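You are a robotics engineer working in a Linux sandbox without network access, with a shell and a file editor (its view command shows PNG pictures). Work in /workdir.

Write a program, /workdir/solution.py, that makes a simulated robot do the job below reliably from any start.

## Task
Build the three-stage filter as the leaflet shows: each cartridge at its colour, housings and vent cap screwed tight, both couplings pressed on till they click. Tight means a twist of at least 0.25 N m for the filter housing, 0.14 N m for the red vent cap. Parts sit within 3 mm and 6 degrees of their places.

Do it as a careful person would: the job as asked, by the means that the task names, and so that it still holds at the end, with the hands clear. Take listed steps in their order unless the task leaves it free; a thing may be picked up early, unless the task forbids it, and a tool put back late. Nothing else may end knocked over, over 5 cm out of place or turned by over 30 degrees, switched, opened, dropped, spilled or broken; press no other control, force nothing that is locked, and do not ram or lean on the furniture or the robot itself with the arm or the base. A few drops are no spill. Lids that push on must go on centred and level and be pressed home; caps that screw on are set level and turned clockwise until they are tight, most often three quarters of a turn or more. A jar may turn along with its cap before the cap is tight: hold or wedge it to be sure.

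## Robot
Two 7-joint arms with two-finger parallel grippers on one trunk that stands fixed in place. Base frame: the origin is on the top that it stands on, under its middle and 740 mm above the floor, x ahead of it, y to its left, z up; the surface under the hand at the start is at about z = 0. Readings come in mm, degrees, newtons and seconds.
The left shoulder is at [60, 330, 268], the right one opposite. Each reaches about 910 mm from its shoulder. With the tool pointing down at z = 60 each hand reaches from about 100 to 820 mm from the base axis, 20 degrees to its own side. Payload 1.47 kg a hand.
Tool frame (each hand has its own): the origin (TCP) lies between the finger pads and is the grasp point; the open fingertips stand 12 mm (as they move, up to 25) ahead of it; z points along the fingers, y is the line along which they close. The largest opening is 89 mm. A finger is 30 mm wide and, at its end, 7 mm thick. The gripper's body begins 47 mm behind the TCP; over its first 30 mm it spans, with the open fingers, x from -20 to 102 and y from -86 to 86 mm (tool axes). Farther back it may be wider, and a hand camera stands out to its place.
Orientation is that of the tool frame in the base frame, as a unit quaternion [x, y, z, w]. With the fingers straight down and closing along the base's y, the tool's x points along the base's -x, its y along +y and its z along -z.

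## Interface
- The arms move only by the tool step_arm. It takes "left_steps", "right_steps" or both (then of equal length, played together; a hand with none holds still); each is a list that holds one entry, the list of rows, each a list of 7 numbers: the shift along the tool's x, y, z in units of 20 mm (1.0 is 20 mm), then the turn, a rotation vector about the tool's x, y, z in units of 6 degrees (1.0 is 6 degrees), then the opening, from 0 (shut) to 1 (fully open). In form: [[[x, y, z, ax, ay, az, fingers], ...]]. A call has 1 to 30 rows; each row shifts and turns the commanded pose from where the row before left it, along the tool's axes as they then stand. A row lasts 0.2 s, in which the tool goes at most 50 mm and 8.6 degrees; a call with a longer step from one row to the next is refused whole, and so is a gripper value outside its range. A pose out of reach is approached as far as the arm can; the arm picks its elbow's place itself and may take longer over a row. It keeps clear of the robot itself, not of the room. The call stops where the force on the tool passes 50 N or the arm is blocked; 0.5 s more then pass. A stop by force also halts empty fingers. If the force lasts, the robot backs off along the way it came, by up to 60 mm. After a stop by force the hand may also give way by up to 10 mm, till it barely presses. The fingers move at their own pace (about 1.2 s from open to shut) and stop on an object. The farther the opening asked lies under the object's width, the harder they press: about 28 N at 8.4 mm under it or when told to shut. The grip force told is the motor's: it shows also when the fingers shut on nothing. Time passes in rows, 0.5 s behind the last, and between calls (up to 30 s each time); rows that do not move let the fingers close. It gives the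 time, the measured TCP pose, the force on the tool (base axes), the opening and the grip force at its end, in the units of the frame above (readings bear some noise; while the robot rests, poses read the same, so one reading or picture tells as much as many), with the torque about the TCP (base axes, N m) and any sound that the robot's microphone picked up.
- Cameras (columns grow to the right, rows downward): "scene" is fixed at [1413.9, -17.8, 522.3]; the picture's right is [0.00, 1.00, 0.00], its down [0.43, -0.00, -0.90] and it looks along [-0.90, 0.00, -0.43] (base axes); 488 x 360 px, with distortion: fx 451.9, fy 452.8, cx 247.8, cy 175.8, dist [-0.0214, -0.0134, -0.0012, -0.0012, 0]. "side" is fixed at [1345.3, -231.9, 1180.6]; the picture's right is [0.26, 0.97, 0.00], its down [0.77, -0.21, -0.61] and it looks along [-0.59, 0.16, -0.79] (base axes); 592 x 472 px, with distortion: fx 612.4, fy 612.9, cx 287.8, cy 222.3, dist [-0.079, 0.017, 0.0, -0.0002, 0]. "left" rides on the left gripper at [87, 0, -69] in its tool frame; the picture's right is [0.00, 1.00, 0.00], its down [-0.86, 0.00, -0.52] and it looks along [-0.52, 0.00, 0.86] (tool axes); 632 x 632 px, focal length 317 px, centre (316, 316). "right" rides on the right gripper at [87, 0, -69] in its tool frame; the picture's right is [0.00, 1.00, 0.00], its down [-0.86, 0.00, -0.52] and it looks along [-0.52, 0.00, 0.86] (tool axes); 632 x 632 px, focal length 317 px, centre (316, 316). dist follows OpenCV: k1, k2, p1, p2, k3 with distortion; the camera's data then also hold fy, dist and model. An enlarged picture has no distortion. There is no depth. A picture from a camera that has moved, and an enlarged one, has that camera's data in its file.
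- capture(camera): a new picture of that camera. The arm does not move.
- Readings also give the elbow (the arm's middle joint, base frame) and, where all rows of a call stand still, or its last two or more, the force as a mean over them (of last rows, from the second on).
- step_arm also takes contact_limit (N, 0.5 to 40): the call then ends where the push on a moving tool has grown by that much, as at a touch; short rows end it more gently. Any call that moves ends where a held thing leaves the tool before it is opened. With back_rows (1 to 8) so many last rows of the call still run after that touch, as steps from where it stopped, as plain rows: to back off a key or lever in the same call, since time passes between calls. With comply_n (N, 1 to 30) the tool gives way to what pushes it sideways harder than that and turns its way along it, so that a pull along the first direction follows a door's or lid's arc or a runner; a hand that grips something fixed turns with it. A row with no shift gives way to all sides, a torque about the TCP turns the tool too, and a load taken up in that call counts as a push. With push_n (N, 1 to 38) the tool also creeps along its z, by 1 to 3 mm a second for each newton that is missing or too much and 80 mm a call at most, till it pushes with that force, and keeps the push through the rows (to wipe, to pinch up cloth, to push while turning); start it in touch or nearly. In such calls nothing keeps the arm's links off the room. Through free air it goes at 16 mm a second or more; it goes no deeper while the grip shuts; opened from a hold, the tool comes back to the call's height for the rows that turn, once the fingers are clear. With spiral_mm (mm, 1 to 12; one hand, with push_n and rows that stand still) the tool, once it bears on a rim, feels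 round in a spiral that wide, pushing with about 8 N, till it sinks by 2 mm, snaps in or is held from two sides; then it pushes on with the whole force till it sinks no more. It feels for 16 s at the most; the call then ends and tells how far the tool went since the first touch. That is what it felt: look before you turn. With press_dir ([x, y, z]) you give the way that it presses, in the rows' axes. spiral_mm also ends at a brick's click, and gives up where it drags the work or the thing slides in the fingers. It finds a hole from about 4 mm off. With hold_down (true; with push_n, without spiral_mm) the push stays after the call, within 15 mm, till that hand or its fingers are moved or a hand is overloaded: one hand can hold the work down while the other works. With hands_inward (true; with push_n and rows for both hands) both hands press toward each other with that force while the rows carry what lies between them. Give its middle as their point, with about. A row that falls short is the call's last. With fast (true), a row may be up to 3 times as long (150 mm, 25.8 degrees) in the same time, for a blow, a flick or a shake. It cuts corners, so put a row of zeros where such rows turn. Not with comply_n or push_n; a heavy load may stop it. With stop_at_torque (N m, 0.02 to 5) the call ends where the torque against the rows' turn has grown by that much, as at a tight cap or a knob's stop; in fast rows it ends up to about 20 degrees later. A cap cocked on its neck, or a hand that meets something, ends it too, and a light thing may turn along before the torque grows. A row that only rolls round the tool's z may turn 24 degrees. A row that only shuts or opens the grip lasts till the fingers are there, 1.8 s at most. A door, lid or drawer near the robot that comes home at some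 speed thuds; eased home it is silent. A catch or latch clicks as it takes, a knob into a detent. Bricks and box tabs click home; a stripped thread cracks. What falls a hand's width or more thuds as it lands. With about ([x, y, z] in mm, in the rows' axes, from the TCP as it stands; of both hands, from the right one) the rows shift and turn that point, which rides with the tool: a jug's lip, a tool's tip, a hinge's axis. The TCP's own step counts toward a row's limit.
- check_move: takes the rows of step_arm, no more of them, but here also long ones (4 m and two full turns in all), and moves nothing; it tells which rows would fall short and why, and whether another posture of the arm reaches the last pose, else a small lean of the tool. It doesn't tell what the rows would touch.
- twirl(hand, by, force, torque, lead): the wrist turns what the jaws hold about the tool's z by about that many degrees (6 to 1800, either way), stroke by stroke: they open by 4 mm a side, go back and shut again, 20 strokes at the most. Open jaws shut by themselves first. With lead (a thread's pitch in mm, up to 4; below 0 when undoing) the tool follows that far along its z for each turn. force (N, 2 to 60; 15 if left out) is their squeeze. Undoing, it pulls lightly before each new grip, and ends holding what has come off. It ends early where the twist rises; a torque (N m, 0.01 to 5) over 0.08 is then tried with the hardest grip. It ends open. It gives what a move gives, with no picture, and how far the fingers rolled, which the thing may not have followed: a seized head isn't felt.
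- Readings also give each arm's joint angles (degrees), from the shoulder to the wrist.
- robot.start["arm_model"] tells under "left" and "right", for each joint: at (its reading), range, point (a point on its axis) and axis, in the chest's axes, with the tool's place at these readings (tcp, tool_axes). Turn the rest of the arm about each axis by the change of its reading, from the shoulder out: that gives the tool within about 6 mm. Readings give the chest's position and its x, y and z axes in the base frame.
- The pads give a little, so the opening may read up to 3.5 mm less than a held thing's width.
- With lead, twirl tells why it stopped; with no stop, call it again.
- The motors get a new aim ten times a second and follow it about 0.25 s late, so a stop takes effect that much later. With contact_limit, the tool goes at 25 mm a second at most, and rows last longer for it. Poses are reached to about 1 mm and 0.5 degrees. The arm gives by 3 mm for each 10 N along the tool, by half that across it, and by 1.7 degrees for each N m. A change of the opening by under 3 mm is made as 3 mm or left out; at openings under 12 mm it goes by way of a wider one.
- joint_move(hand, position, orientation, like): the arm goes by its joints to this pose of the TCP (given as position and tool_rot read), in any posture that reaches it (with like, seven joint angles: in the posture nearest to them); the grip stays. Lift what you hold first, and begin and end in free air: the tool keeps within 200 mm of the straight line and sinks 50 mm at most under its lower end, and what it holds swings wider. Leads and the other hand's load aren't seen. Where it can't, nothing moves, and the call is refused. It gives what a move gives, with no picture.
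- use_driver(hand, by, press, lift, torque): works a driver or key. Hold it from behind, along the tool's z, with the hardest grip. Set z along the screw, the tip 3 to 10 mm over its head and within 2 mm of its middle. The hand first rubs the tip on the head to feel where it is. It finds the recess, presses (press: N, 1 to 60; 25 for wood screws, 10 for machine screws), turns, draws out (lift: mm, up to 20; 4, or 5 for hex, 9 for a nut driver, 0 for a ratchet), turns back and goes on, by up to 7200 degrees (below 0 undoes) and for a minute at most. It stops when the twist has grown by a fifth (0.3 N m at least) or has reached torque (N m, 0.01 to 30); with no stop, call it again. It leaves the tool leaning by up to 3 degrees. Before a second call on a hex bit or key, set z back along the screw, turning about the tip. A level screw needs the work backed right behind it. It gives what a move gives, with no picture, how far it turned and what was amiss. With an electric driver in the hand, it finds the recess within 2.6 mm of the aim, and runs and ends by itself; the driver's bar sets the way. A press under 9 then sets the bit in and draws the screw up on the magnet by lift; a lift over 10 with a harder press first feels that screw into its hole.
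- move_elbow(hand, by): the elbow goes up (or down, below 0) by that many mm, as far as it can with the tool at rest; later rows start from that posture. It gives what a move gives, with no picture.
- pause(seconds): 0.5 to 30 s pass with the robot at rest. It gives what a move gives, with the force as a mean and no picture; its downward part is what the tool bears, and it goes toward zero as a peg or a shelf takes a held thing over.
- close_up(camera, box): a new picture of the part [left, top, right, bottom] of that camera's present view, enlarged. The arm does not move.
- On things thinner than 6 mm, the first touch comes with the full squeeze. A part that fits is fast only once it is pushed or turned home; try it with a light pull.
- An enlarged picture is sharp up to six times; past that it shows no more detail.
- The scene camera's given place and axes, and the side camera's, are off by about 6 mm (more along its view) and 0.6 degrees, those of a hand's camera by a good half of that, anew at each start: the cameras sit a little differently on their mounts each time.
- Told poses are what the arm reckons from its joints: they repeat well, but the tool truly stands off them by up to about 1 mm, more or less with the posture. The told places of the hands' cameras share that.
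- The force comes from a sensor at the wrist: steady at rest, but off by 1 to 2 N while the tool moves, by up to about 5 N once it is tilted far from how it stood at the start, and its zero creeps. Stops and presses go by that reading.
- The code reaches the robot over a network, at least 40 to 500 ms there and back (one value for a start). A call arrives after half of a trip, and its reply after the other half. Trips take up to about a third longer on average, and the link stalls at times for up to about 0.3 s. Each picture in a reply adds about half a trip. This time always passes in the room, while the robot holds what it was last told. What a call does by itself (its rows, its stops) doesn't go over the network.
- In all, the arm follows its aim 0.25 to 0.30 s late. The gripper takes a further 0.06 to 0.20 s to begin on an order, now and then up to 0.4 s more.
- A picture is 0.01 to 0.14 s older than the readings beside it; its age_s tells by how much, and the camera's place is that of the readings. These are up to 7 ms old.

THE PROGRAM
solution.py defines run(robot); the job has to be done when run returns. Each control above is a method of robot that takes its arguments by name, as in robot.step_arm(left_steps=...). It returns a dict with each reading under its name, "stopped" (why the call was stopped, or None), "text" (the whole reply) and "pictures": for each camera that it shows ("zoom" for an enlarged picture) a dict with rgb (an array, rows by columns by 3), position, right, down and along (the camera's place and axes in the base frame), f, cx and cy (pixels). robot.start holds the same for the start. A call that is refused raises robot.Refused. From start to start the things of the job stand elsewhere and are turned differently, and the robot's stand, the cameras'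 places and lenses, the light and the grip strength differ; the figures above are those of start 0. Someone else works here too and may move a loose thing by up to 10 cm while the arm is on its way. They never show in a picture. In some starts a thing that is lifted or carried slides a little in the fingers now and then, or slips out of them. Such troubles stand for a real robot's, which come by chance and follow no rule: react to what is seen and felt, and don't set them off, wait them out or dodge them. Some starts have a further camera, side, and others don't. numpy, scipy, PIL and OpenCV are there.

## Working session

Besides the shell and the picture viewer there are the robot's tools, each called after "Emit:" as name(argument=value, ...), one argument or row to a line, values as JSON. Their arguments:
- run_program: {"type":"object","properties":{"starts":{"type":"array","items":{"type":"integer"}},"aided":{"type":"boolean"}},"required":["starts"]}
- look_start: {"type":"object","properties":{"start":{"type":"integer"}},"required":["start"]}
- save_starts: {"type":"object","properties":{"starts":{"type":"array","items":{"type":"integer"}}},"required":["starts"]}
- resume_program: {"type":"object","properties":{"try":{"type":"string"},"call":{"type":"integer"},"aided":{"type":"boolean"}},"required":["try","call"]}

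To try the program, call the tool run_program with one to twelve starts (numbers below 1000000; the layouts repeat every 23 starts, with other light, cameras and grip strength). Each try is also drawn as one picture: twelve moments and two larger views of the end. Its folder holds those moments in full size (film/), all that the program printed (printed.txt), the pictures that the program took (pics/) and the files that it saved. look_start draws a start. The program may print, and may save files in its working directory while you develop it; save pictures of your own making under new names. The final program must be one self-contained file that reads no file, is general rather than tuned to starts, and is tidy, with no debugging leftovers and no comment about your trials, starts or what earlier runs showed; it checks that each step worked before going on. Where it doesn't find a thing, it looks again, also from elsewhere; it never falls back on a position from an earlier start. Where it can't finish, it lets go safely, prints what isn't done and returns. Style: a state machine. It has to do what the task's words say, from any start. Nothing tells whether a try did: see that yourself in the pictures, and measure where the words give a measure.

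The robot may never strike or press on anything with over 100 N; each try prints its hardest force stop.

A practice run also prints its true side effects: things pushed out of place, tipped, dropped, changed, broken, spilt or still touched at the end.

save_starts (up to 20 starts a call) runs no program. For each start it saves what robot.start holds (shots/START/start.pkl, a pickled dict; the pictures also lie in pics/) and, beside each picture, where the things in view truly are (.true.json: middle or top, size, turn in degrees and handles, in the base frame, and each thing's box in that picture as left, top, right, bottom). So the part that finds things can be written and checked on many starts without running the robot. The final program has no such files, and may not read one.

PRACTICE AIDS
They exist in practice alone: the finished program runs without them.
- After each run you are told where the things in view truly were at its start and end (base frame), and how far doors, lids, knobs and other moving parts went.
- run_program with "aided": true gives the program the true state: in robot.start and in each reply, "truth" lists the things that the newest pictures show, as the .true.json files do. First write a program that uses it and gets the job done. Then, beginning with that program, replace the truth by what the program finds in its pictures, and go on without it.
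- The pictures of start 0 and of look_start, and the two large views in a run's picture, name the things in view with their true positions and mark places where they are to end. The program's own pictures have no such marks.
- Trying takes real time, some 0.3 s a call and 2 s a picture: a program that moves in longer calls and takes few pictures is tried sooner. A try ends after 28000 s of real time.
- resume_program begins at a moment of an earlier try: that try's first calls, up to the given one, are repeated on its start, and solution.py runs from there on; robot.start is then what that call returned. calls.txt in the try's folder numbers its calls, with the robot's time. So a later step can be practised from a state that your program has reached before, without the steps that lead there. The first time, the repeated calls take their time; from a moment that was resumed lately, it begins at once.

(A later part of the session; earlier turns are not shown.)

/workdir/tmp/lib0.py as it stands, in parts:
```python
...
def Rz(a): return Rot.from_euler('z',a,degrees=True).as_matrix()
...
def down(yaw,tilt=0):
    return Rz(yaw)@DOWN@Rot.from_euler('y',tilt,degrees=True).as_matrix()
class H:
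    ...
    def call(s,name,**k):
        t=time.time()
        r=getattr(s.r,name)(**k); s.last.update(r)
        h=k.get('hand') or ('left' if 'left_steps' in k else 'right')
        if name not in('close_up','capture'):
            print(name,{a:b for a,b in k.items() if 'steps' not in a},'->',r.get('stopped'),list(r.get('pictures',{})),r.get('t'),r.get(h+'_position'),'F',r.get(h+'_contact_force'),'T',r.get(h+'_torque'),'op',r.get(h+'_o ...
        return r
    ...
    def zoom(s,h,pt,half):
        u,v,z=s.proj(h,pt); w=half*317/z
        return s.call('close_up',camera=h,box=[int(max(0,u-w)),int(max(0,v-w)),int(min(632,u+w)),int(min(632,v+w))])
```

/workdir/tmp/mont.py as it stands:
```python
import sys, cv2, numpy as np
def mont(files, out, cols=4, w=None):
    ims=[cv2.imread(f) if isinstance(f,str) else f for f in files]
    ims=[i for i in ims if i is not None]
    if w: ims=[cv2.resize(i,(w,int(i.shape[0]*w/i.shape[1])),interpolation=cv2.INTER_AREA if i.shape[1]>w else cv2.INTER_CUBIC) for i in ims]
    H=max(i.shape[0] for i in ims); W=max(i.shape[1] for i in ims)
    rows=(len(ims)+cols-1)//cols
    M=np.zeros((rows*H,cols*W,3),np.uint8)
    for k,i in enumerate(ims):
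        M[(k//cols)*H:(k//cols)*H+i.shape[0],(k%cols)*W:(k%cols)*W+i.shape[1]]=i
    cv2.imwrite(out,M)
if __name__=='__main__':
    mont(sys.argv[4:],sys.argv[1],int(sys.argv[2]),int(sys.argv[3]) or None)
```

View /workdir/runs/004_start0/film.png

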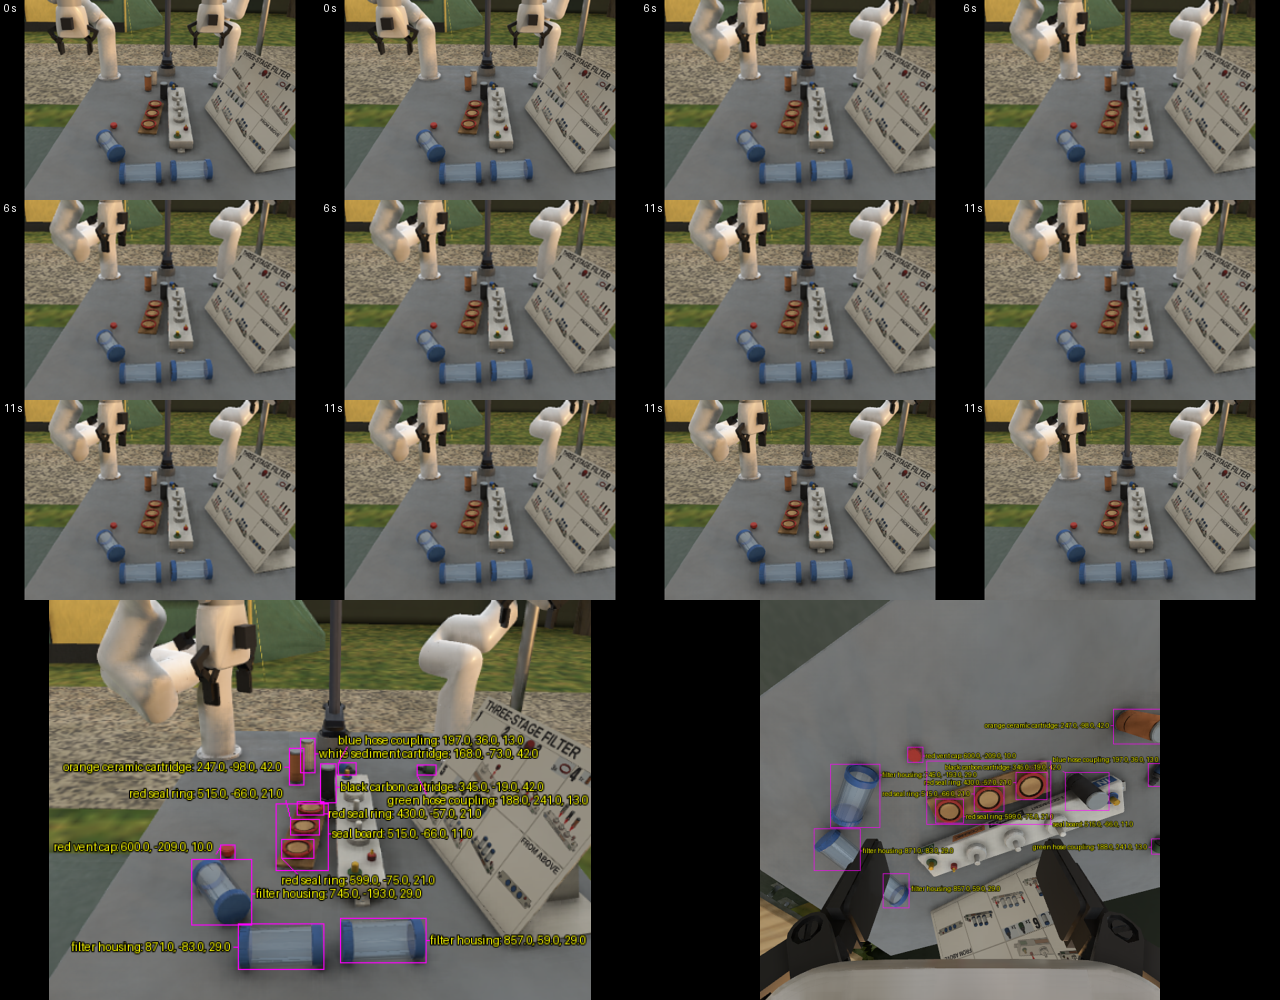

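```bash
cd /workdir; cat > tmp/kin.py <<'EOF'
import numpy as np
from scipy.spatial.transform import Rotation as Rot
def rot_z(a):
    a=np.asarray(a,float);c,s=np.cos(a),np.sin(a);M=np.zeros(a.shape+(3,3))
    M[...,0,0]=c;M[...,0,1]=-s;M[...,1,0]=s;M[...,1,1]=c;M[...,2,2]=1;return M
def rot_y(a):
    a=np.asarray(a,float);c,s=np.cos(a),np.sin(a);M=np.zeros(a.shape+(3,3))
    M[...,0,0]=c;M[...,0,2]=s;M[...,2,0]=-s;M[...,2,2]=c;M[...,1,1]=1;return M
def unit(v): return v/np.linalg.norm(v,axis=-1,keepdims=True)
UP=np.array([52.5,0,293.]);FORE=np.array([-77.5,0,342.5]);HAND=np.array([-76.,0,246.8]);FLIP=np.diag([-1.,-1,1])
LO=np.array([-175,-116,-175,-3,-175,-95,-175.]);HI=np.array([175,118,175,181,175,178,175.])
class Kin:
    def __init__(s,hand):
        k=-1 if hand=='left' else 1
        s.S=np.array([60,-330.*k,268]);s.sign=np.array([k,1,k,1,k,1,k])
    def fk(s,q):
        a=np.radians(np.asarray(q,float)*s.sign)
        R3=rot_z(a[...,0])@rot_y(a[...,1])@rot_z(a[...,2]);R4=R3@rot_y(a[...,3])
        R6=R4@rot_z(a[...,4])@rot_y(a[...,5])
        E=s.S+R3@UP;W=E+R4@FORE
        return W+R6@HAND,R6@rot_z(a[...,6])@FLIP,E,W
    def ik(s,p,R,q7=None):
        a7=np.radians(np.arange(-174,175,1.) if q7 is None else q7)
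        R6=R@FLIP@rot_z(-a7);D=p-R6@HAND-s.S;d=np.linalg.norm(D,axis=1)
        lu,lf=np.linalg.norm(UP),np.linalg.norm(FORE)
        c=(d*d-lu*lu-lf*lf)/(2*lu*lf);ok=abs(c)<1
        a7,R6,D,d,c=a7[ok],R6[ok],D[ok],d[ok],c[ok]
        a4=np.arccos(c)+np.arctan2(UP[0],UP[2])-np.arctan2(FORE[0],FORE[2])
        D4=rot_y(-a4)@UP+FORE
        D6=np.einsum('nji,nj->ni',R6,D)
        s5=-D6[:,1]/D4[:,0];ok=abs(s5)<1
        a7,R6,a4,D4,D6,s5=a7[ok],R6[ok],a4[ok],D4[ok],D6[ok],s5[ok]
        out=[]
        for a5 in(np.arcsin(s5),np.pi-np.arcsin(s5)):
            a6=np.arctan2(D4[:,0]*np.cos(a5),D4[:,2])-np.arctan2(D6[:,0],D6[:,2])
            R3=R6@rot_y(-a6)@rot_z(-a5)@rot_y(-a4)
            for k in(1,-1):
                a2=k*np.arccos(np.clip(R3[:,2,2],-1,1))
                out.append(np.stack([np.arctan2(k*R3[:,1,2],k*R3[:,0,2]),a2,np.arctan2(k*R3[:,2,1],-k*R3[:,2,0]),a4,a5,a6,a7],1))
        q=np.degrees(np.concatenate(out))*s.sign
        mid=(LO+HI)/2;q=(q-mid+180)%360-180+mid
        return q[((q>LO+2)&(q<HI-2)).all(1)]
    def best(s,p,R,near=None):
        q=s.ik(p,R)
        if not len(q): return None
        _,_,E,W=s.fk(q)
        m=np.minimum(q-LO,HI-q)
        cost=-E[:,2]/100+(np.maximum(0,25-m)**2).sum(1)/300+(abs(q[:,2])+abs(q[:,4]))/100
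        if near is not None: cost+=np.linalg.norm(q-near,axis=1)/200
        return q[cost.argmin()]
if __name__=='__main__':
    import time
    np.set_printoptions(precision=1,suppress=True,linewidth=160)
    for h,q in(('right',[152.9, -97.8, -37.4, 99.7, -90.5, 143.1, -170.3]),('left',[49.6, -56.4, -30.1, 121.2, -26.2, 109.0, -157.3])):
        K=Kin(h);p,R,E,W=K.fk(q);t=time.time();Q=K.ik(p,R);print(time.time()-t,p,E,len(Q))
        P,RR,_,_=K.fk(Q);print(abs(P-p).max(),abs(RR-R).max(),K.best(p,R))
EOF
python3 tmp/kin.py
cat >> tmp/lib0.py <<'EOF'
    def jm(s,h,p,R):
        q=Kin(h).best(np.array(p,float),R,np.array(s.last[h+'_joint angles']))
        if q is None: print('NO IK',p); return
        try:
            return s.call('joint_move',hand=h,position=[round(float(x),2) for x in p],orientation=[round(float(x),5) for x in Rot.from_matrix(R).as_quat()],like=[round(float(x),1) for x in q])
        except s.r.Refused as e: print('REFUSED',e)
    def jlook(s,h,pt,R,d):
        al=R@np.array([-0.5177,0,0.8555]); c=np.array(pt)-al*d
        return s.jm(h,c-R@np.array([87,0,-69.]),R)
EOF
(sed '/__main__/,$d' tmp/kin.py; cat tmp/lib0.py) > solution.py; cat >> solution.py <<'EOF'
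def run(robot):
    a=H(robot)
    a.jm('left',[250,450,400],down(100))
    a.jm('right',[620,-20,300],down(102,-25))
    r=a.call('capture',camera='right')
    c=np.array([615,300,133.]); ex=Rz(12)[:,0]; ey=Rz(12)[:,1]
    for i in range(4):
        for z,dy in((190,10),(70,-60)):
            a.zoom('right',c+ex*(-157+105*i)+ey*dy+[0,0,z-133],75)
    a.jm('right',[550,-100,220],down(102,0))
    r=a.call('capture',camera='right')
    a.jm('right',[550,-100,220],down(180,0))
    r=a.call('capture',camera='right')
    a.jm('right',[550,-100,220],down(-90,0))
    r=a.call('capture',camera='right')
EOF
```

```text
0.0008146762847900391 [ 513.9 -202.6  296.1] [ 338.  -436.4  269.6] 345
2.2168933355715126e-12 4.440892098500626e-15 [  8.3  -1.6   7.4 107.6  -0.   73.9 137. ]
0.0006744861602783203 [299.8 400.3 400.1] [-61.8 513.8 468. ] 596
4.547473508864641e-13 1.5846698953048133e-15 [-34.5 -42.6  10.  123.4   7.   98.6 154. ]
```

Emit:
run_program(
  starts=[0],
)

```text
start 0: the program ran to its end; ended at 21 s after 17 calls; force stops 0; side effects: none; picture: runs/005_start0/film.png
truly, at the start (base frame, mm): red seal ring middle [430.0, -57.0, 21.0], turned -6.0 degrees; white sediment cartridge middle [168.0, -73.0, 42.0], turned 154.0 degrees; red seal ring middle [515.0, -66.0, 21.0], turned -6.0 degrees; black carbon cartridge middle [345.0, -19.0, 42.0], turned 165.0 degrees; red seal ring middle [599.0, -75.0, 21.0], turned -6.0 degrees; orange ceramic cartridge middle [247.0, -98.0, 42.0], turned -162.0 degrees; filter housing middle [857.0, 59.0, 29.0], turned -76.0 degrees; filter housing middle [871.0, -83.0, 29.0], turned -77.0 degrees; filter housing middle [745.0, -193.0, 29.0], turned 42.0 degrees; blue hose coupling middle [197.0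, 36.0, 13.0], turned 46.0 degrees; green hose coupling middle [188.0, 241.0, 13.0], turned -109.0 degrees; red vent cap middle [600.0, -209.0, 10.0], turned -119.0 degrees; filter leaflet middle [615.0, 300.0, 133.0], turned 12.0 degrees; seal board middle [515.0, -66.0, 11.0], turned -6.0 degrees
truly, at the end (base frame, mm): red seal ring middle [430.0, -57.0, 21.0], turned -6.0 degrees; white sediment cartridge middle [168.0, -73.0, 42.0], turned 154.0 degrees; red seal ring middle [515.0, -66.0, 21.0], turned -6.0 degrees; black carbon cartridge middle [345.0, -19.0, 42.0], turned 165.0 degrees; red seal ring middle [599.0, -75.0, 21.0], turned -6.0 degrees; orange ceramic cartridge middle [247.0, -98.0, 42.0], turned -162.0 degrees; filter housing middle [857.0, 59.0, 29.0], turned -76.0 degrees; filter housing middle [871.0, -83.0, 29.0], turned -77.0 degrees; filter housing middle [745.0, -193.0, 29.0], turned 42.0 degrees; blue hose coupling middle [197.0, 36.0, 13.0], turned 46.0 degrees; green hose coupling middle [188.0, 241.0, 13.0], turned -109.0 degrees; red vent cap middle [600.0, -209.0, 10.0], turned -119.0 degrees; seal board middle [515.0, -66.0, 11.0], turned -6.0 degrees; filter leaflet middle [615.0, 300.0, 133.0], turned 12.0 degrees
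joint_move {'hand': 'left', 'position': [250.0, 450.0, 400.0], 'orientation': [0.76604, -0.64279, 0.0, 0.0], 'like': [-31.8, -46.0, -0.2, 125.7, -0.2, 100.3, -112.0]} -> None [] 2.9 [250.1, 449.9, 399.9] F [0.0, 0.0, 0.2] T [0.01, 0.02, 0.0] op 88.8 0.1 J [-32.7, -46.0, 0.3, 125.7, 0.1, 100.4, -112.5] | []
joint_move {'hand': 'right', 'position': [620.0, -20.0, 300.0], 'orientation': [0.75872, -0.6144, -0.16821, -0.13621], 'like': [19.9, 30.0, 0.6, 68.6, 24.9, 78.7, 94.0]} -> None [] 8.7 [620.3, -20.0, 299.9] F [0.4, -0.4, 0.3] T [0.04, 0.05, 0.02] op 88.8 0.1 J [20.7, 29.9, -0.6, 68.7, 25.5, 78.7, 93.6] | []
joint_move {'hand': 'right', 'position': [550.0, -100.0, 220.0], 'orientation': [0.77715, -0.62932, 0.0, 0.0], 'like': [25.8, 14.0, -0.8, 100.7, 0.2, 65.3, 103.0]} -> None [] 14.4 [550.1, -100.8, 219.8] F [0.0, -0.2, -0.1] T [0.02, 0.0, 0.01] op 88.8 0.0 J [26.1, 13.9, -1.2, 101.0, 0.5, 65.0, 102.7] | []
joint_move {'hand': 'right', 'position': [550.0, -100.0, 220.0], 'orientation': [1.0, -0.0, 0.0, 0.0], 'like': [25.8, 14.0, -0.8, 100.7, 0.2, 65.3, 25.0]} -> None [] 17.4 [549.7, -100.5, 219.9] F [0.3, -0.2, -0.1] T [0.02, 0.05, 0.0] op 88.8 0.0 J [23.1, 14.1, 2.3, 100.6, -0.6, 65.5, 25.7] | []
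joint_move {'hand': 'right', 'position': [550.0, -100.0, 220.0], 'orientation': [0.70711, 0.70711, 0.0, 0.0], 'like': [25.8, 14.0, -0.8, 100.7, 0.2, 65.3, -65.0]} -> None [] 20.7 [550.6, -100.3, 220.0] F [0.0, -0.2, -0.1] T [0.04, 0.01, 0.0] op 88.8 0.1 J [22.7, 14.1, 2.8, 100.6, -0.8, 65.3, -64.3] | []
```

```bash
cd /workdir; d=$(ls -d runs/* | tail -1); cat $d/printed.txt; ls $d/pics | tr '\n' ' '; python3 tmp/mont.py tmp/m1.png 4 480 $d/pics/*zoom.png;  python3 tmp/mont.py tmp/m2.png 2 0 $(ls $d/pics/*right.png | tail -4)
```

```text
joint_move {'hand': 'left', 'position': [250.0, 450.0, 400.0], 'orientation': [0.76604, -0.64279, 0.0, 0.0], 'like': [-31.8, -46.0, -0.2, 125.7, -0.2, 100.3, -112.0]} -> None [] 2.9 [250.1, 449.9, 399.9] F [0.0, 0.0, 0.2] T [0.01, 0.02, 0.0] op 88.8 0.1 J [-32.7, -46.0, 0.3, 125.7, 0.1, 100.4, -112.5] | []
joint_move {'hand': 'right', 'position': [620.0, -20.0, 300.0], 'orientation': [0.75872, -0.6144, -0.16821, -0.13621], 'like': [19.9, 30.0, 0.6, 68.6, 24.9, 78.7, 94.0]} -> None [] 8.7 [620.3, -20.0, 299.9] F [0.4, -0.4, 0.3] T [0.04, 0.05, 0.02] op 88.8 0.1 J [20.7, 29.9, -0.6, 68.7, 25.5, 78.7, 93.6] | []
joint_move {'hand': 'right', 'position': [550.0, -100.0, 220.0], 'orientation': [0.77715, -0.62932, 0.0, 0.0], 'like': [25.8, 14.0, -0.8, 100.7, 0.2, 65.3, 103.0]} -> None [] 14.4 [550.1, -100.8, 219.8] F [0.0, -0.2, -0.1] T [0.02, 0.0, 0.01] op 88.8 0.0 J [26.1, 13.9, -1.2, 101.0, 0.5, 65.0, 102.7] | []
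joint_move {'hand': 'right', 'position': [550.0, -100.0, 220.0], 'orientation': [1.0, -0.0, 0.0, 0.0], 'like': [25.8, 14.0, -0.8, 100.7, 0.2, 65.3, 25.0]} -> None [] 17.4 [549.7, -100.5, 219.9] F [0.3, -0.2, -0.1] T [0.02, 0.05, 0.0] op 88.8 0.0 J [23.1, 14.1, 2.3, 100.6, -0.6, 65.5, 25.7] | []
joint_move {'hand': 'right', 'position': [550.0, -100.0, 220.0], 'orientation': [0.70711, 0.70711, 0.0, 0.0], 'like': [25.8, 14.0, -0.8, 100.7, 0.2, 65.3, -65.0]} -> None [] 20.7 [550.6, -100.3, 220.0] F [0.0, -0.2, -0.1] T [0.04, 0.01, 0.0] op 88.8 0.1 J [22.7, 14.1, 2.8, 100.6, -0.8, 65.3, -64.3] | []
000_left.json 000_left.png 000_right.json 000_right.png 000_scene.json 000_scene.png 000_side.json 000_side.png 004_right.json 004_right.png 005_zoom.json 005_zoom.png 006_zoom.json 006_zoom.png 007_zoom.json 007_zoom.png 008_zoom.json 008_zoom.png 009_zoom.json 009_zoom.png 010_zoom.json 010_zoom.png 011_zoom.json 011_zoom.png 012_zoom.json 012_zoom.png 015_right.json 015_right.png 017_right.json 017_right.png 020_right.json 020_right.png 
```

View /workdir/tmp/m1.png

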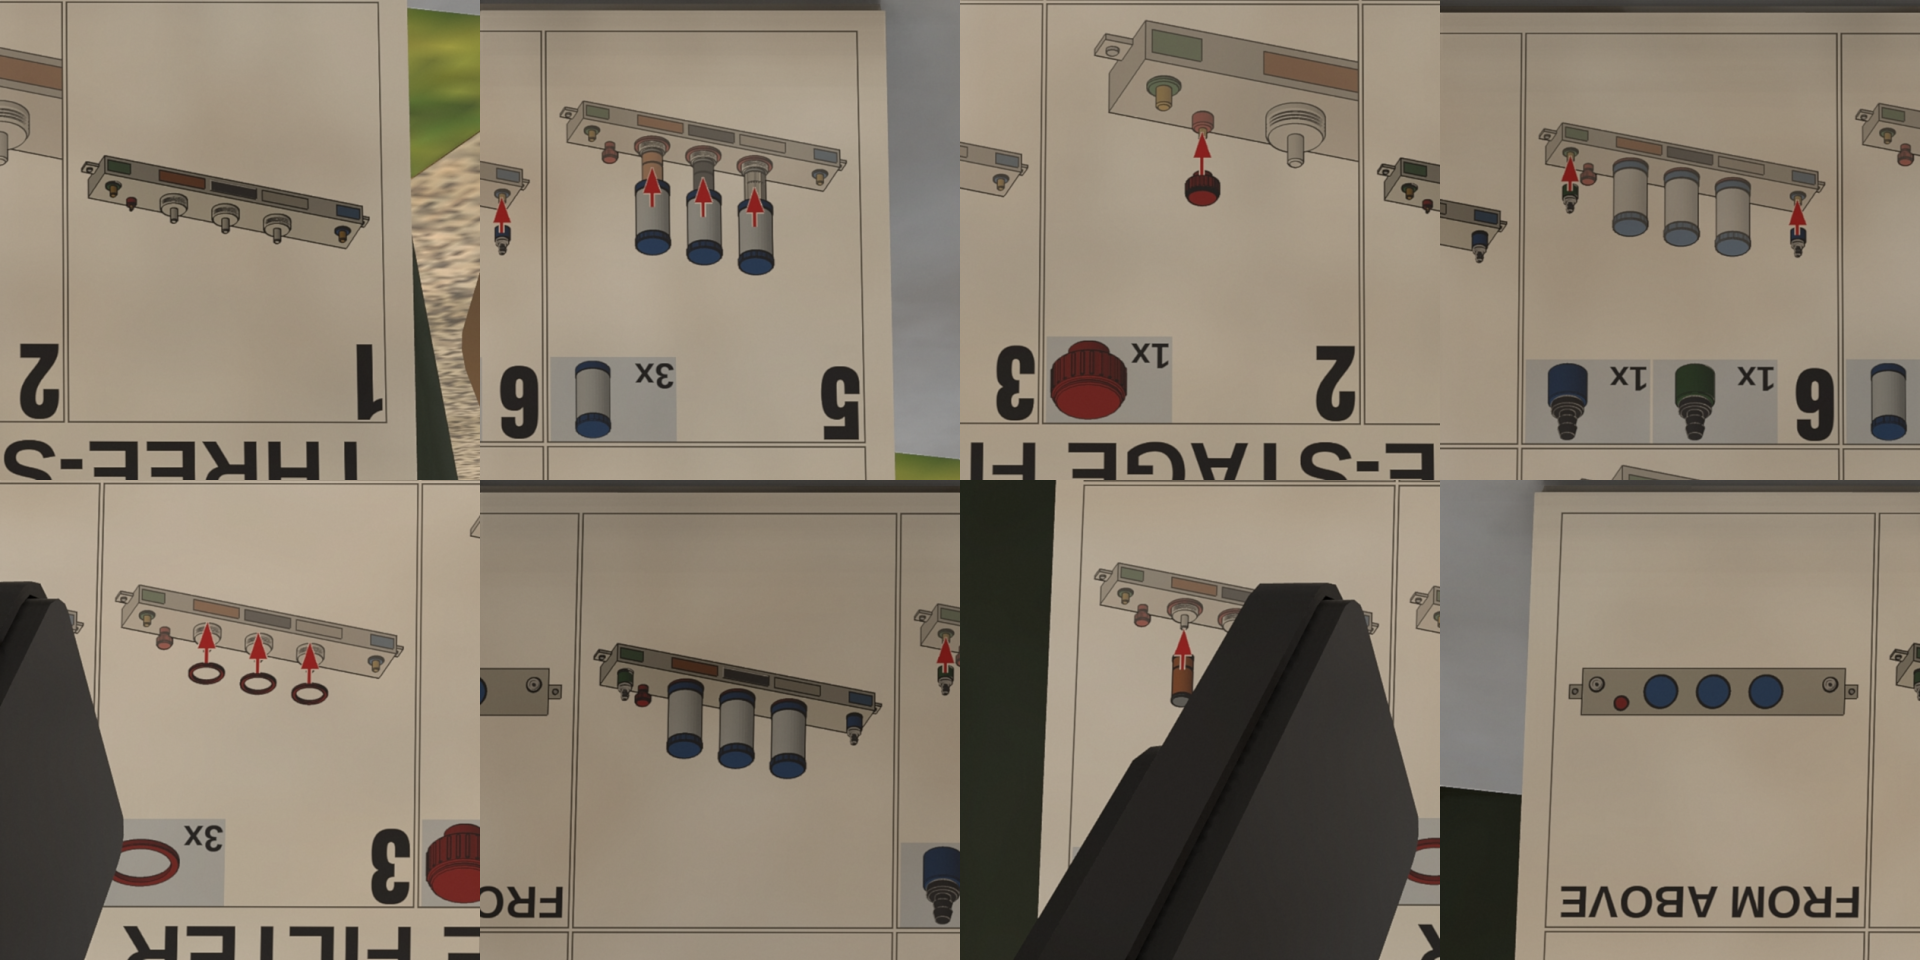

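View /workdir/tmp/m2.png

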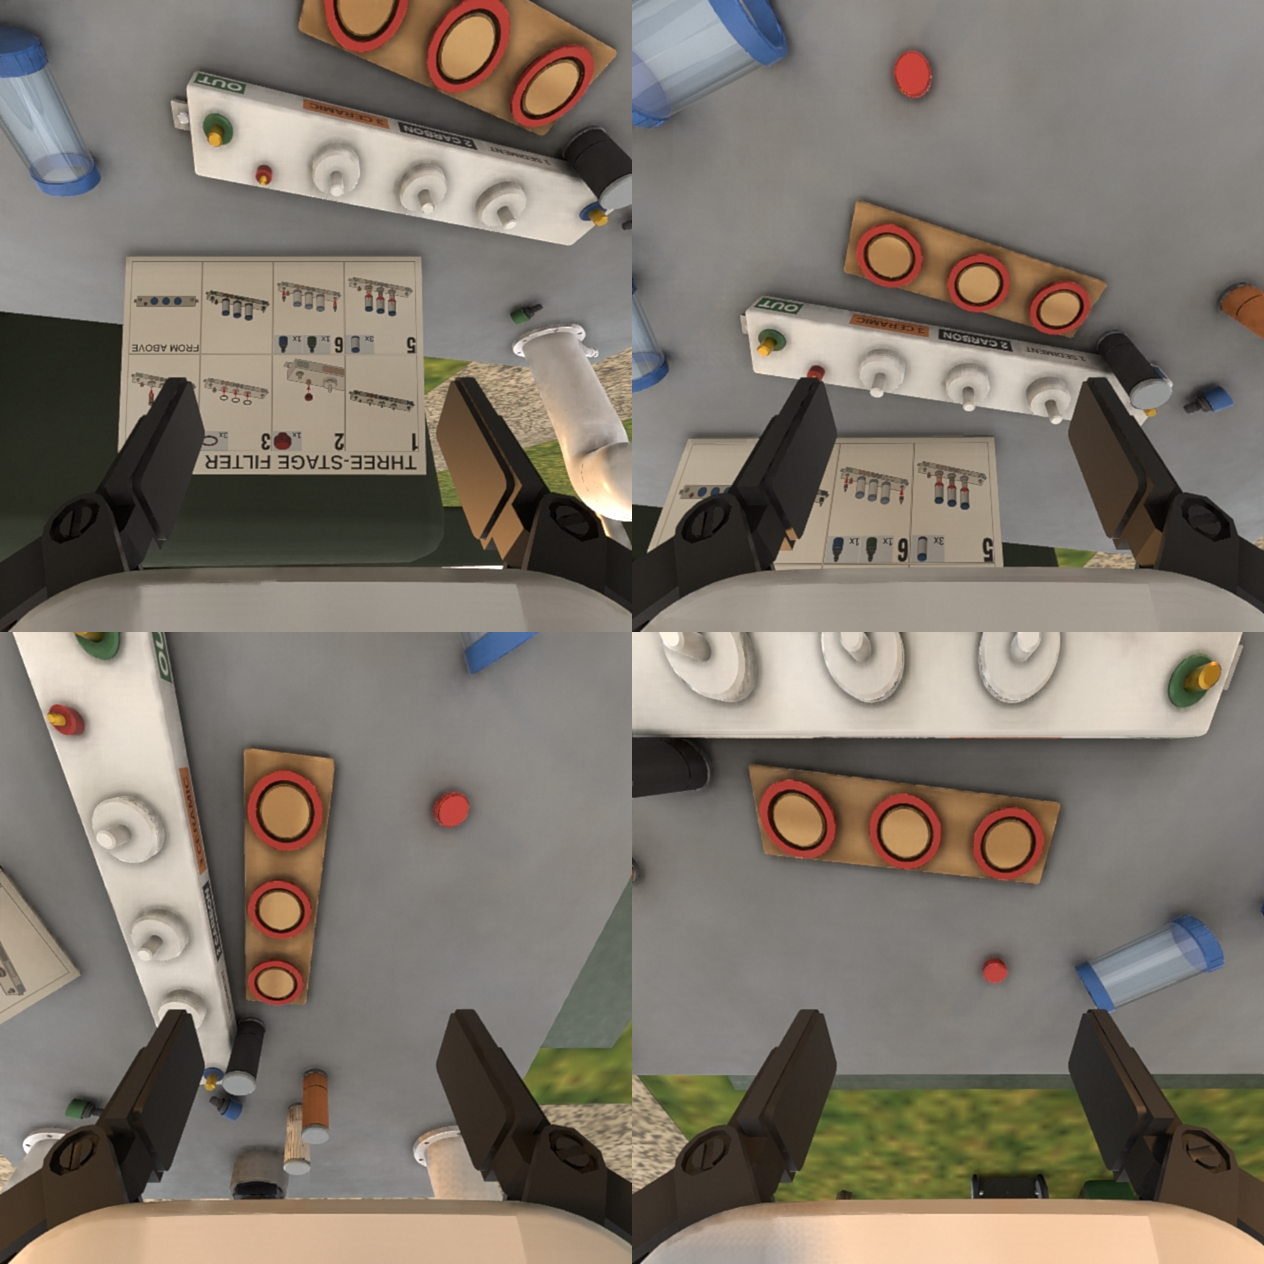

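```bash
cd /workdir; (sed '/__main__/,$d' tmp/kin.py; cat tmp/lib0.py) > solution.py; cat >> solution.py <<'EOF'
def run(robot):
    a=H(robot)
    a.jm('left',[250,450,400],down(100))
    feats=[[727,10,45],[680,48,50],[615,33,50],[530,30,50],[445,28,50],[325,10,45]]
    def cam(h,c,R):
        return a.jm(h,np.array(c)-R@np.array([87,0,-69.]),R)
    # top views
    for x in (700,570,400):
        cam('right',[x,-20,260],down(90,10))
        a.call('capture',camera='right')
        for f in feats:
            if abs(f[0]-x)<100: a.zoom('right',f,45)
    # side views of the manifold
    for x in (700,570):
        cam('right',[x,-170,150],down(90,-20))
        a.call('capture',camera='right')
        for f in feats:
            if abs(f[0]-x)<130: a.zoom('right',f,45)
        a.zoom('right',[599,-75,20],45)
    a.jm('right',[550,-350,250],down(90,0))
    cam('right',[600,-400,170],down(90,-20))
    a.call('capture',camera='right')
    a.zoom('right',[600,-209,10],30)
    a.zoom('right',[745,-193,29],80)
    a.jm('right',[550,-350,250],down(90,0))
    cam('right',[330,-200,240],down(120,-20))
    a.call('capture',camera='right')
    a.zoom('right',[247,-98,42],60)
    a.zoom('right',[168,-73,42],60)
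    a.zoom('right',[345,-19,42],60)
    a.jm('right',[400,-350,300],down(90,0))
    cam('left',[230,100,200],down(-124,20))
    a.call('capture',camera='left')
    a.zoom('left',[197,36,13],40)
    cam('left',[250,220,200],down(-199,20))
    a.call('capture',camera='left')
    a.zoom('left',[188,241,13],40)
EOF
```

```text
(no output)
```

Emit:
run_program(
  starts=[0],
)

```text
start 0: the program ran to its end; ended at 47 s after 44 calls; force stops 0; side effects: none; picture: runs/006_start0/film.png
truly, at the start (base frame, mm): red seal ring middle [430.0, -57.0, 21.0], turned -6.0 degrees; white sediment cartridge middle [168.0, -73.0, 42.0], turned 154.0 degrees; red seal ring middle [515.0, -66.0, 21.0], turned -6.0 degrees; black carbon cartridge middle [345.0, -19.0, 42.0], turned 165.0 degrees; red seal ring middle [599.0, -75.0, 21.0], turned -6.0 degrees; orange ceramic cartridge middle [247.0, -98.0, 42.0], turned -162.0 degrees; filter housing middle [857.0, 59.0, 29.0], turned -76.0 degrees; filter housing middle [871.0, -83.0, 29.0], turned -77.0 degrees; filter housing middle [745.0, -193.0, 29.0], turned 42.0 degrees; blue hose coupling middle [197.0, 36.0, 13.0], turned 46.0 degrees; green hose coupling middle [188.0, 241.0, 13.0], turned -109.0 degrees; red vent cap middle [600.0, -209.0, 10.0], turned -119.0 degrees; filter leaflet middle [615.0, 300.0, 133.0], turned 12.0 degrees; seal board middle [515.0, -66.0, 11.0], turned -6.0 degrees
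truly, at the end (base frame, mm): red seal ring middle [430.0, -57.0, 21.0], turned -6.0 degrees; white sediment cartridge middle [168.0, -73.0, 42.0], turned 154.0 degrees; red seal ring middle [515.0, -66.0, 21.0], turned -6.0 degrees; black carbon cartridge middle [345.0, -19.0, 42.0], turned 165.0 degrees; red seal ring middle [599.0, -75.0, 21.0], turned -6.0 degrees; orange ceramic cartridge middle [247.0, -98.0, 42.0], turned -162.0 degrees; filter housing middle [857.0, 59.0, 29.0], turned -76.0 degrees; filter housing middle [871.0, -83.0, 29.0], turned -77.0 degrees; filter housing middle [745.0, -193.0, 29.0], turned 42.0 degrees; blue hose coupling middle [197.0, 36.0, 13.0], turned 46.0 degrees; green hose coupling middle [188.0, 241.0, 13.0], turned -109.0 degrees; red vent cap middle [600.0, -209.0, 10.0], turned -119.0 degrees; seal board middle [515.0, -66.0, 11.0], turned -6.0 degrees
ion': [700.0, -64.65, 114.92], 'orientation': [-0.69636, 0.69636, 0.12279, 0.12279], 'like': [15.6, 46.9, 2.3, 70.0, 20.5, 58.7, 97.0]} -> None [] 17.9 [699.9, -65.0, 115.1] F [-0.1, -0.1, -0.3] T [0.01, -0.01, -0.01] op 88.8 0.2 J [15.7, 47.0, 2.1, 69.9, 20.7, 58.8, 96.6] | []
joint_move {'hand': 'right', 'position': [570.0, -64.65, 114.92], 'orientation': [-0.69636, 0.69636, 0.12279, 0.12279], 'like': [22.0, 23.0, 0.3, 109.1, 27.2, 43.5, 93.0]} -> None [] 21.9 [569.3, -64.6, 115.4] F [0.1, -0.1, 0.1] T [0.0, 0.02, 0.02] op 88.8 0.1 J [21.9, 22.8, 0.4, 109.3, 27.3, 43.4, 92.9] | []
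joint_move {'hand': 'right', 'position': [550.0, -350.0, 250.0], 'orientation': [-0.70711, 0.70711, 0.0, 0.0], 'like': [-9.6, 3.2, 7.4, 109.6, -0.4, 67.3, 88.0]} -> None [] 26.9 [550.0, -349.0, 249.8] F [0.1, 0.0, 0.0] T [-0.01, 0.01, 0.01] op 88.8 0.1 J [-8.2, 3.1, 6.1, 109.6, -0.2, 67.2, 87.9] | []
joint_move {'hand': 'right', 'position': [600.0, -294.65, 134.92], 'orientation': [-0.69636, 0.69636, 0.12279, 0.12279], 'like': [-2.8, 20.3, -0.5, 107.7, 24.6, 55.8, 72.0]} -> None [] 29.2 [600.2, -294.5, 134.8] F [-0.1, -0.4, 0.1] T [0.04, -0.01, 0.01] op 88.8 0.1 J [-2.6, 20.3, -0.8, 107.6, 24.6, 55.8, 72.1] | []
joint_move {'hand': 'right', 'position': [550.0, -350.0, 250.0], 'orientation': [-0.70711, 0.70711, 0.0, 0.0], 'like': [-9.6, 3.2, 7.4, 109.6, -0.4, 67.3, 88.0]} -> None [] 32.2 [549.7, -349.9, 249.9] F [0.3, 0.2, 0.1] T [-0.02, 0.04, 0.0] op 88.8 0.1 J [-6.5, 3.1, 4.4, 109.7, -0.4, 67.2, 88.1] | []
joint_move {'hand': 'right', 'position': [277.32, -108.76, 204.92], 'orientation': [0.85287, -0.4924, -0.15038, -0.08682], 'like': [32.2, -32.2, 0.3, 152.0, 23.1, 61.4, 81.0]} -> None [] 34.8 [278.0, -109.0, 204.8] F [0.1, -0.4, 0.2] T [0.04, 0.01, -0.01] op 88.8 0.1 J [32.0, -32.1, 0.3, 151.9, 23.1, 61.4, 81.1] | []
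joint_move {'hand': 'right', 'position': [400.0, -350.0, 300.0], 'orientation': [-0.70711, 0.70711, 0.0, 0.0], 'like': [-2.4, -27.1, -0.8, 130.8, -0.4, 76.3, 87.0]} -> None [] 39.0 [400.0, -350.1, 300.0] F [0.2, -0.2, 0.2] T [0.02, 0.04, 0.0] op 88.8 0.0 J [-3.3, -27.0, 0.0, 130.7, -0.1, 76.3, 86.5] | []
joint_move {'hand': 'left', 'position': [197.48, 51.79, 105.41], 'orientation': [0.86953, 0.46234, 0.15332, -0.08152], 'like': [73.7, -9.3, -0.5, 148.3, -18.9, 55.4, 142.0]} -> None [] 45.0 [197.5, 51.8, 104.8] F [-0.3, -0.2, -0.9] T [0.05, -0.06, -0.02] op 88.8 0.1 J [69.4, -9.3, 3.9, 148.5, -18.1, 55.0, 141.2] | []
REFUSED it found no way there; nothing moved
```

```bash
cd /workdir; d=$(ls -d runs/* | tail -1); cut -c1-100 $d/printed.txt; ls $d/pics/*.png | xargs -n1 basename | tr '\n' ' '; python3 tmp/mont.py tmp/m1.png 4 480 $(ls $d/pics/*zoom.png | head -12);  python3 tmp/mont.py tmp/m2.png 4 480 $(ls $d/pics/*zoom.png | tail -n +13)
```

```text
joint_move {'hand': 'left', 'position': [250.0, 450.0, 400.0], 'orientation': [0.76604, -0.64279, 0.
NO IK [700.          53.69655025 176.94087359]
joint_move {'hand': 'right', 'position': [570.0, 53.7, 176.94], 'orientation': [-0.70442, 0.70442, -
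joint_move {'hand': 'right', 'position': [400.0, 53.7, 176.94], 'orientation': [-0.70442, 0.70442, -
joint_move {'hand': 'right', 'position': [700.0, -64.65, 114.92], 'orientation': [-0.69636, 0.69636,
joint_move {'hand': 'right', 'position': [570.0, -64.65, 114.92], 'orientation': [-0.69636, 0.69636,
joint_move {'hand': 'right', 'position': [550.0, -350.0, 250.0], 'orientation': [-0.70711, 0.70711, 
joint_move {'hand': 'right', 'position': [600.0, -294.65, 134.92], 'orientation': [-0.69636, 0.69636
joint_move {'hand': 'right', 'position': [550.0, -350.0, 250.0], 'orientation': [-0.70711, 0.70711, 
joint_move {'hand': 'right', 'position': [277.32, -108.76, 204.92], 'orientation': [0.85287, -0.4924
joint_move {'hand': 'right', 'position': [400.0, -350.0, 300.0], 'orientation': [-0.70711, 0.70711, 
joint_move {'hand': 'left', 'position': [197.48, 51.79, 105.41], 'orientation': [0.86953, 0.46234, 0
REFUSED it found no way there; nothing moved
000_left.png 000_right.png 000_scene.png 000_side.png 002_right.png 003_zoom.png 004_zoom.png 005_zoom.png 008_right.png 009_zoom.png 010_zoom.png 012_right.png 013_zoom.png 014_zoom.png 017_right.png 018_zoom.png 019_zoom.png 020_zoom.png 021_zoom.png 023_right.png 024_zoom.png 025_zoom.png 027_zoom.png 028_zoom.png 029_zoom.png 033_right.png 034_zoom.png 035_zoom.png 039_right.png 040_zoom.png 041_zoom.png 042_zoom.png 046_left.png 047_zoom.png 049_left.png 050_zoom.png 
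```

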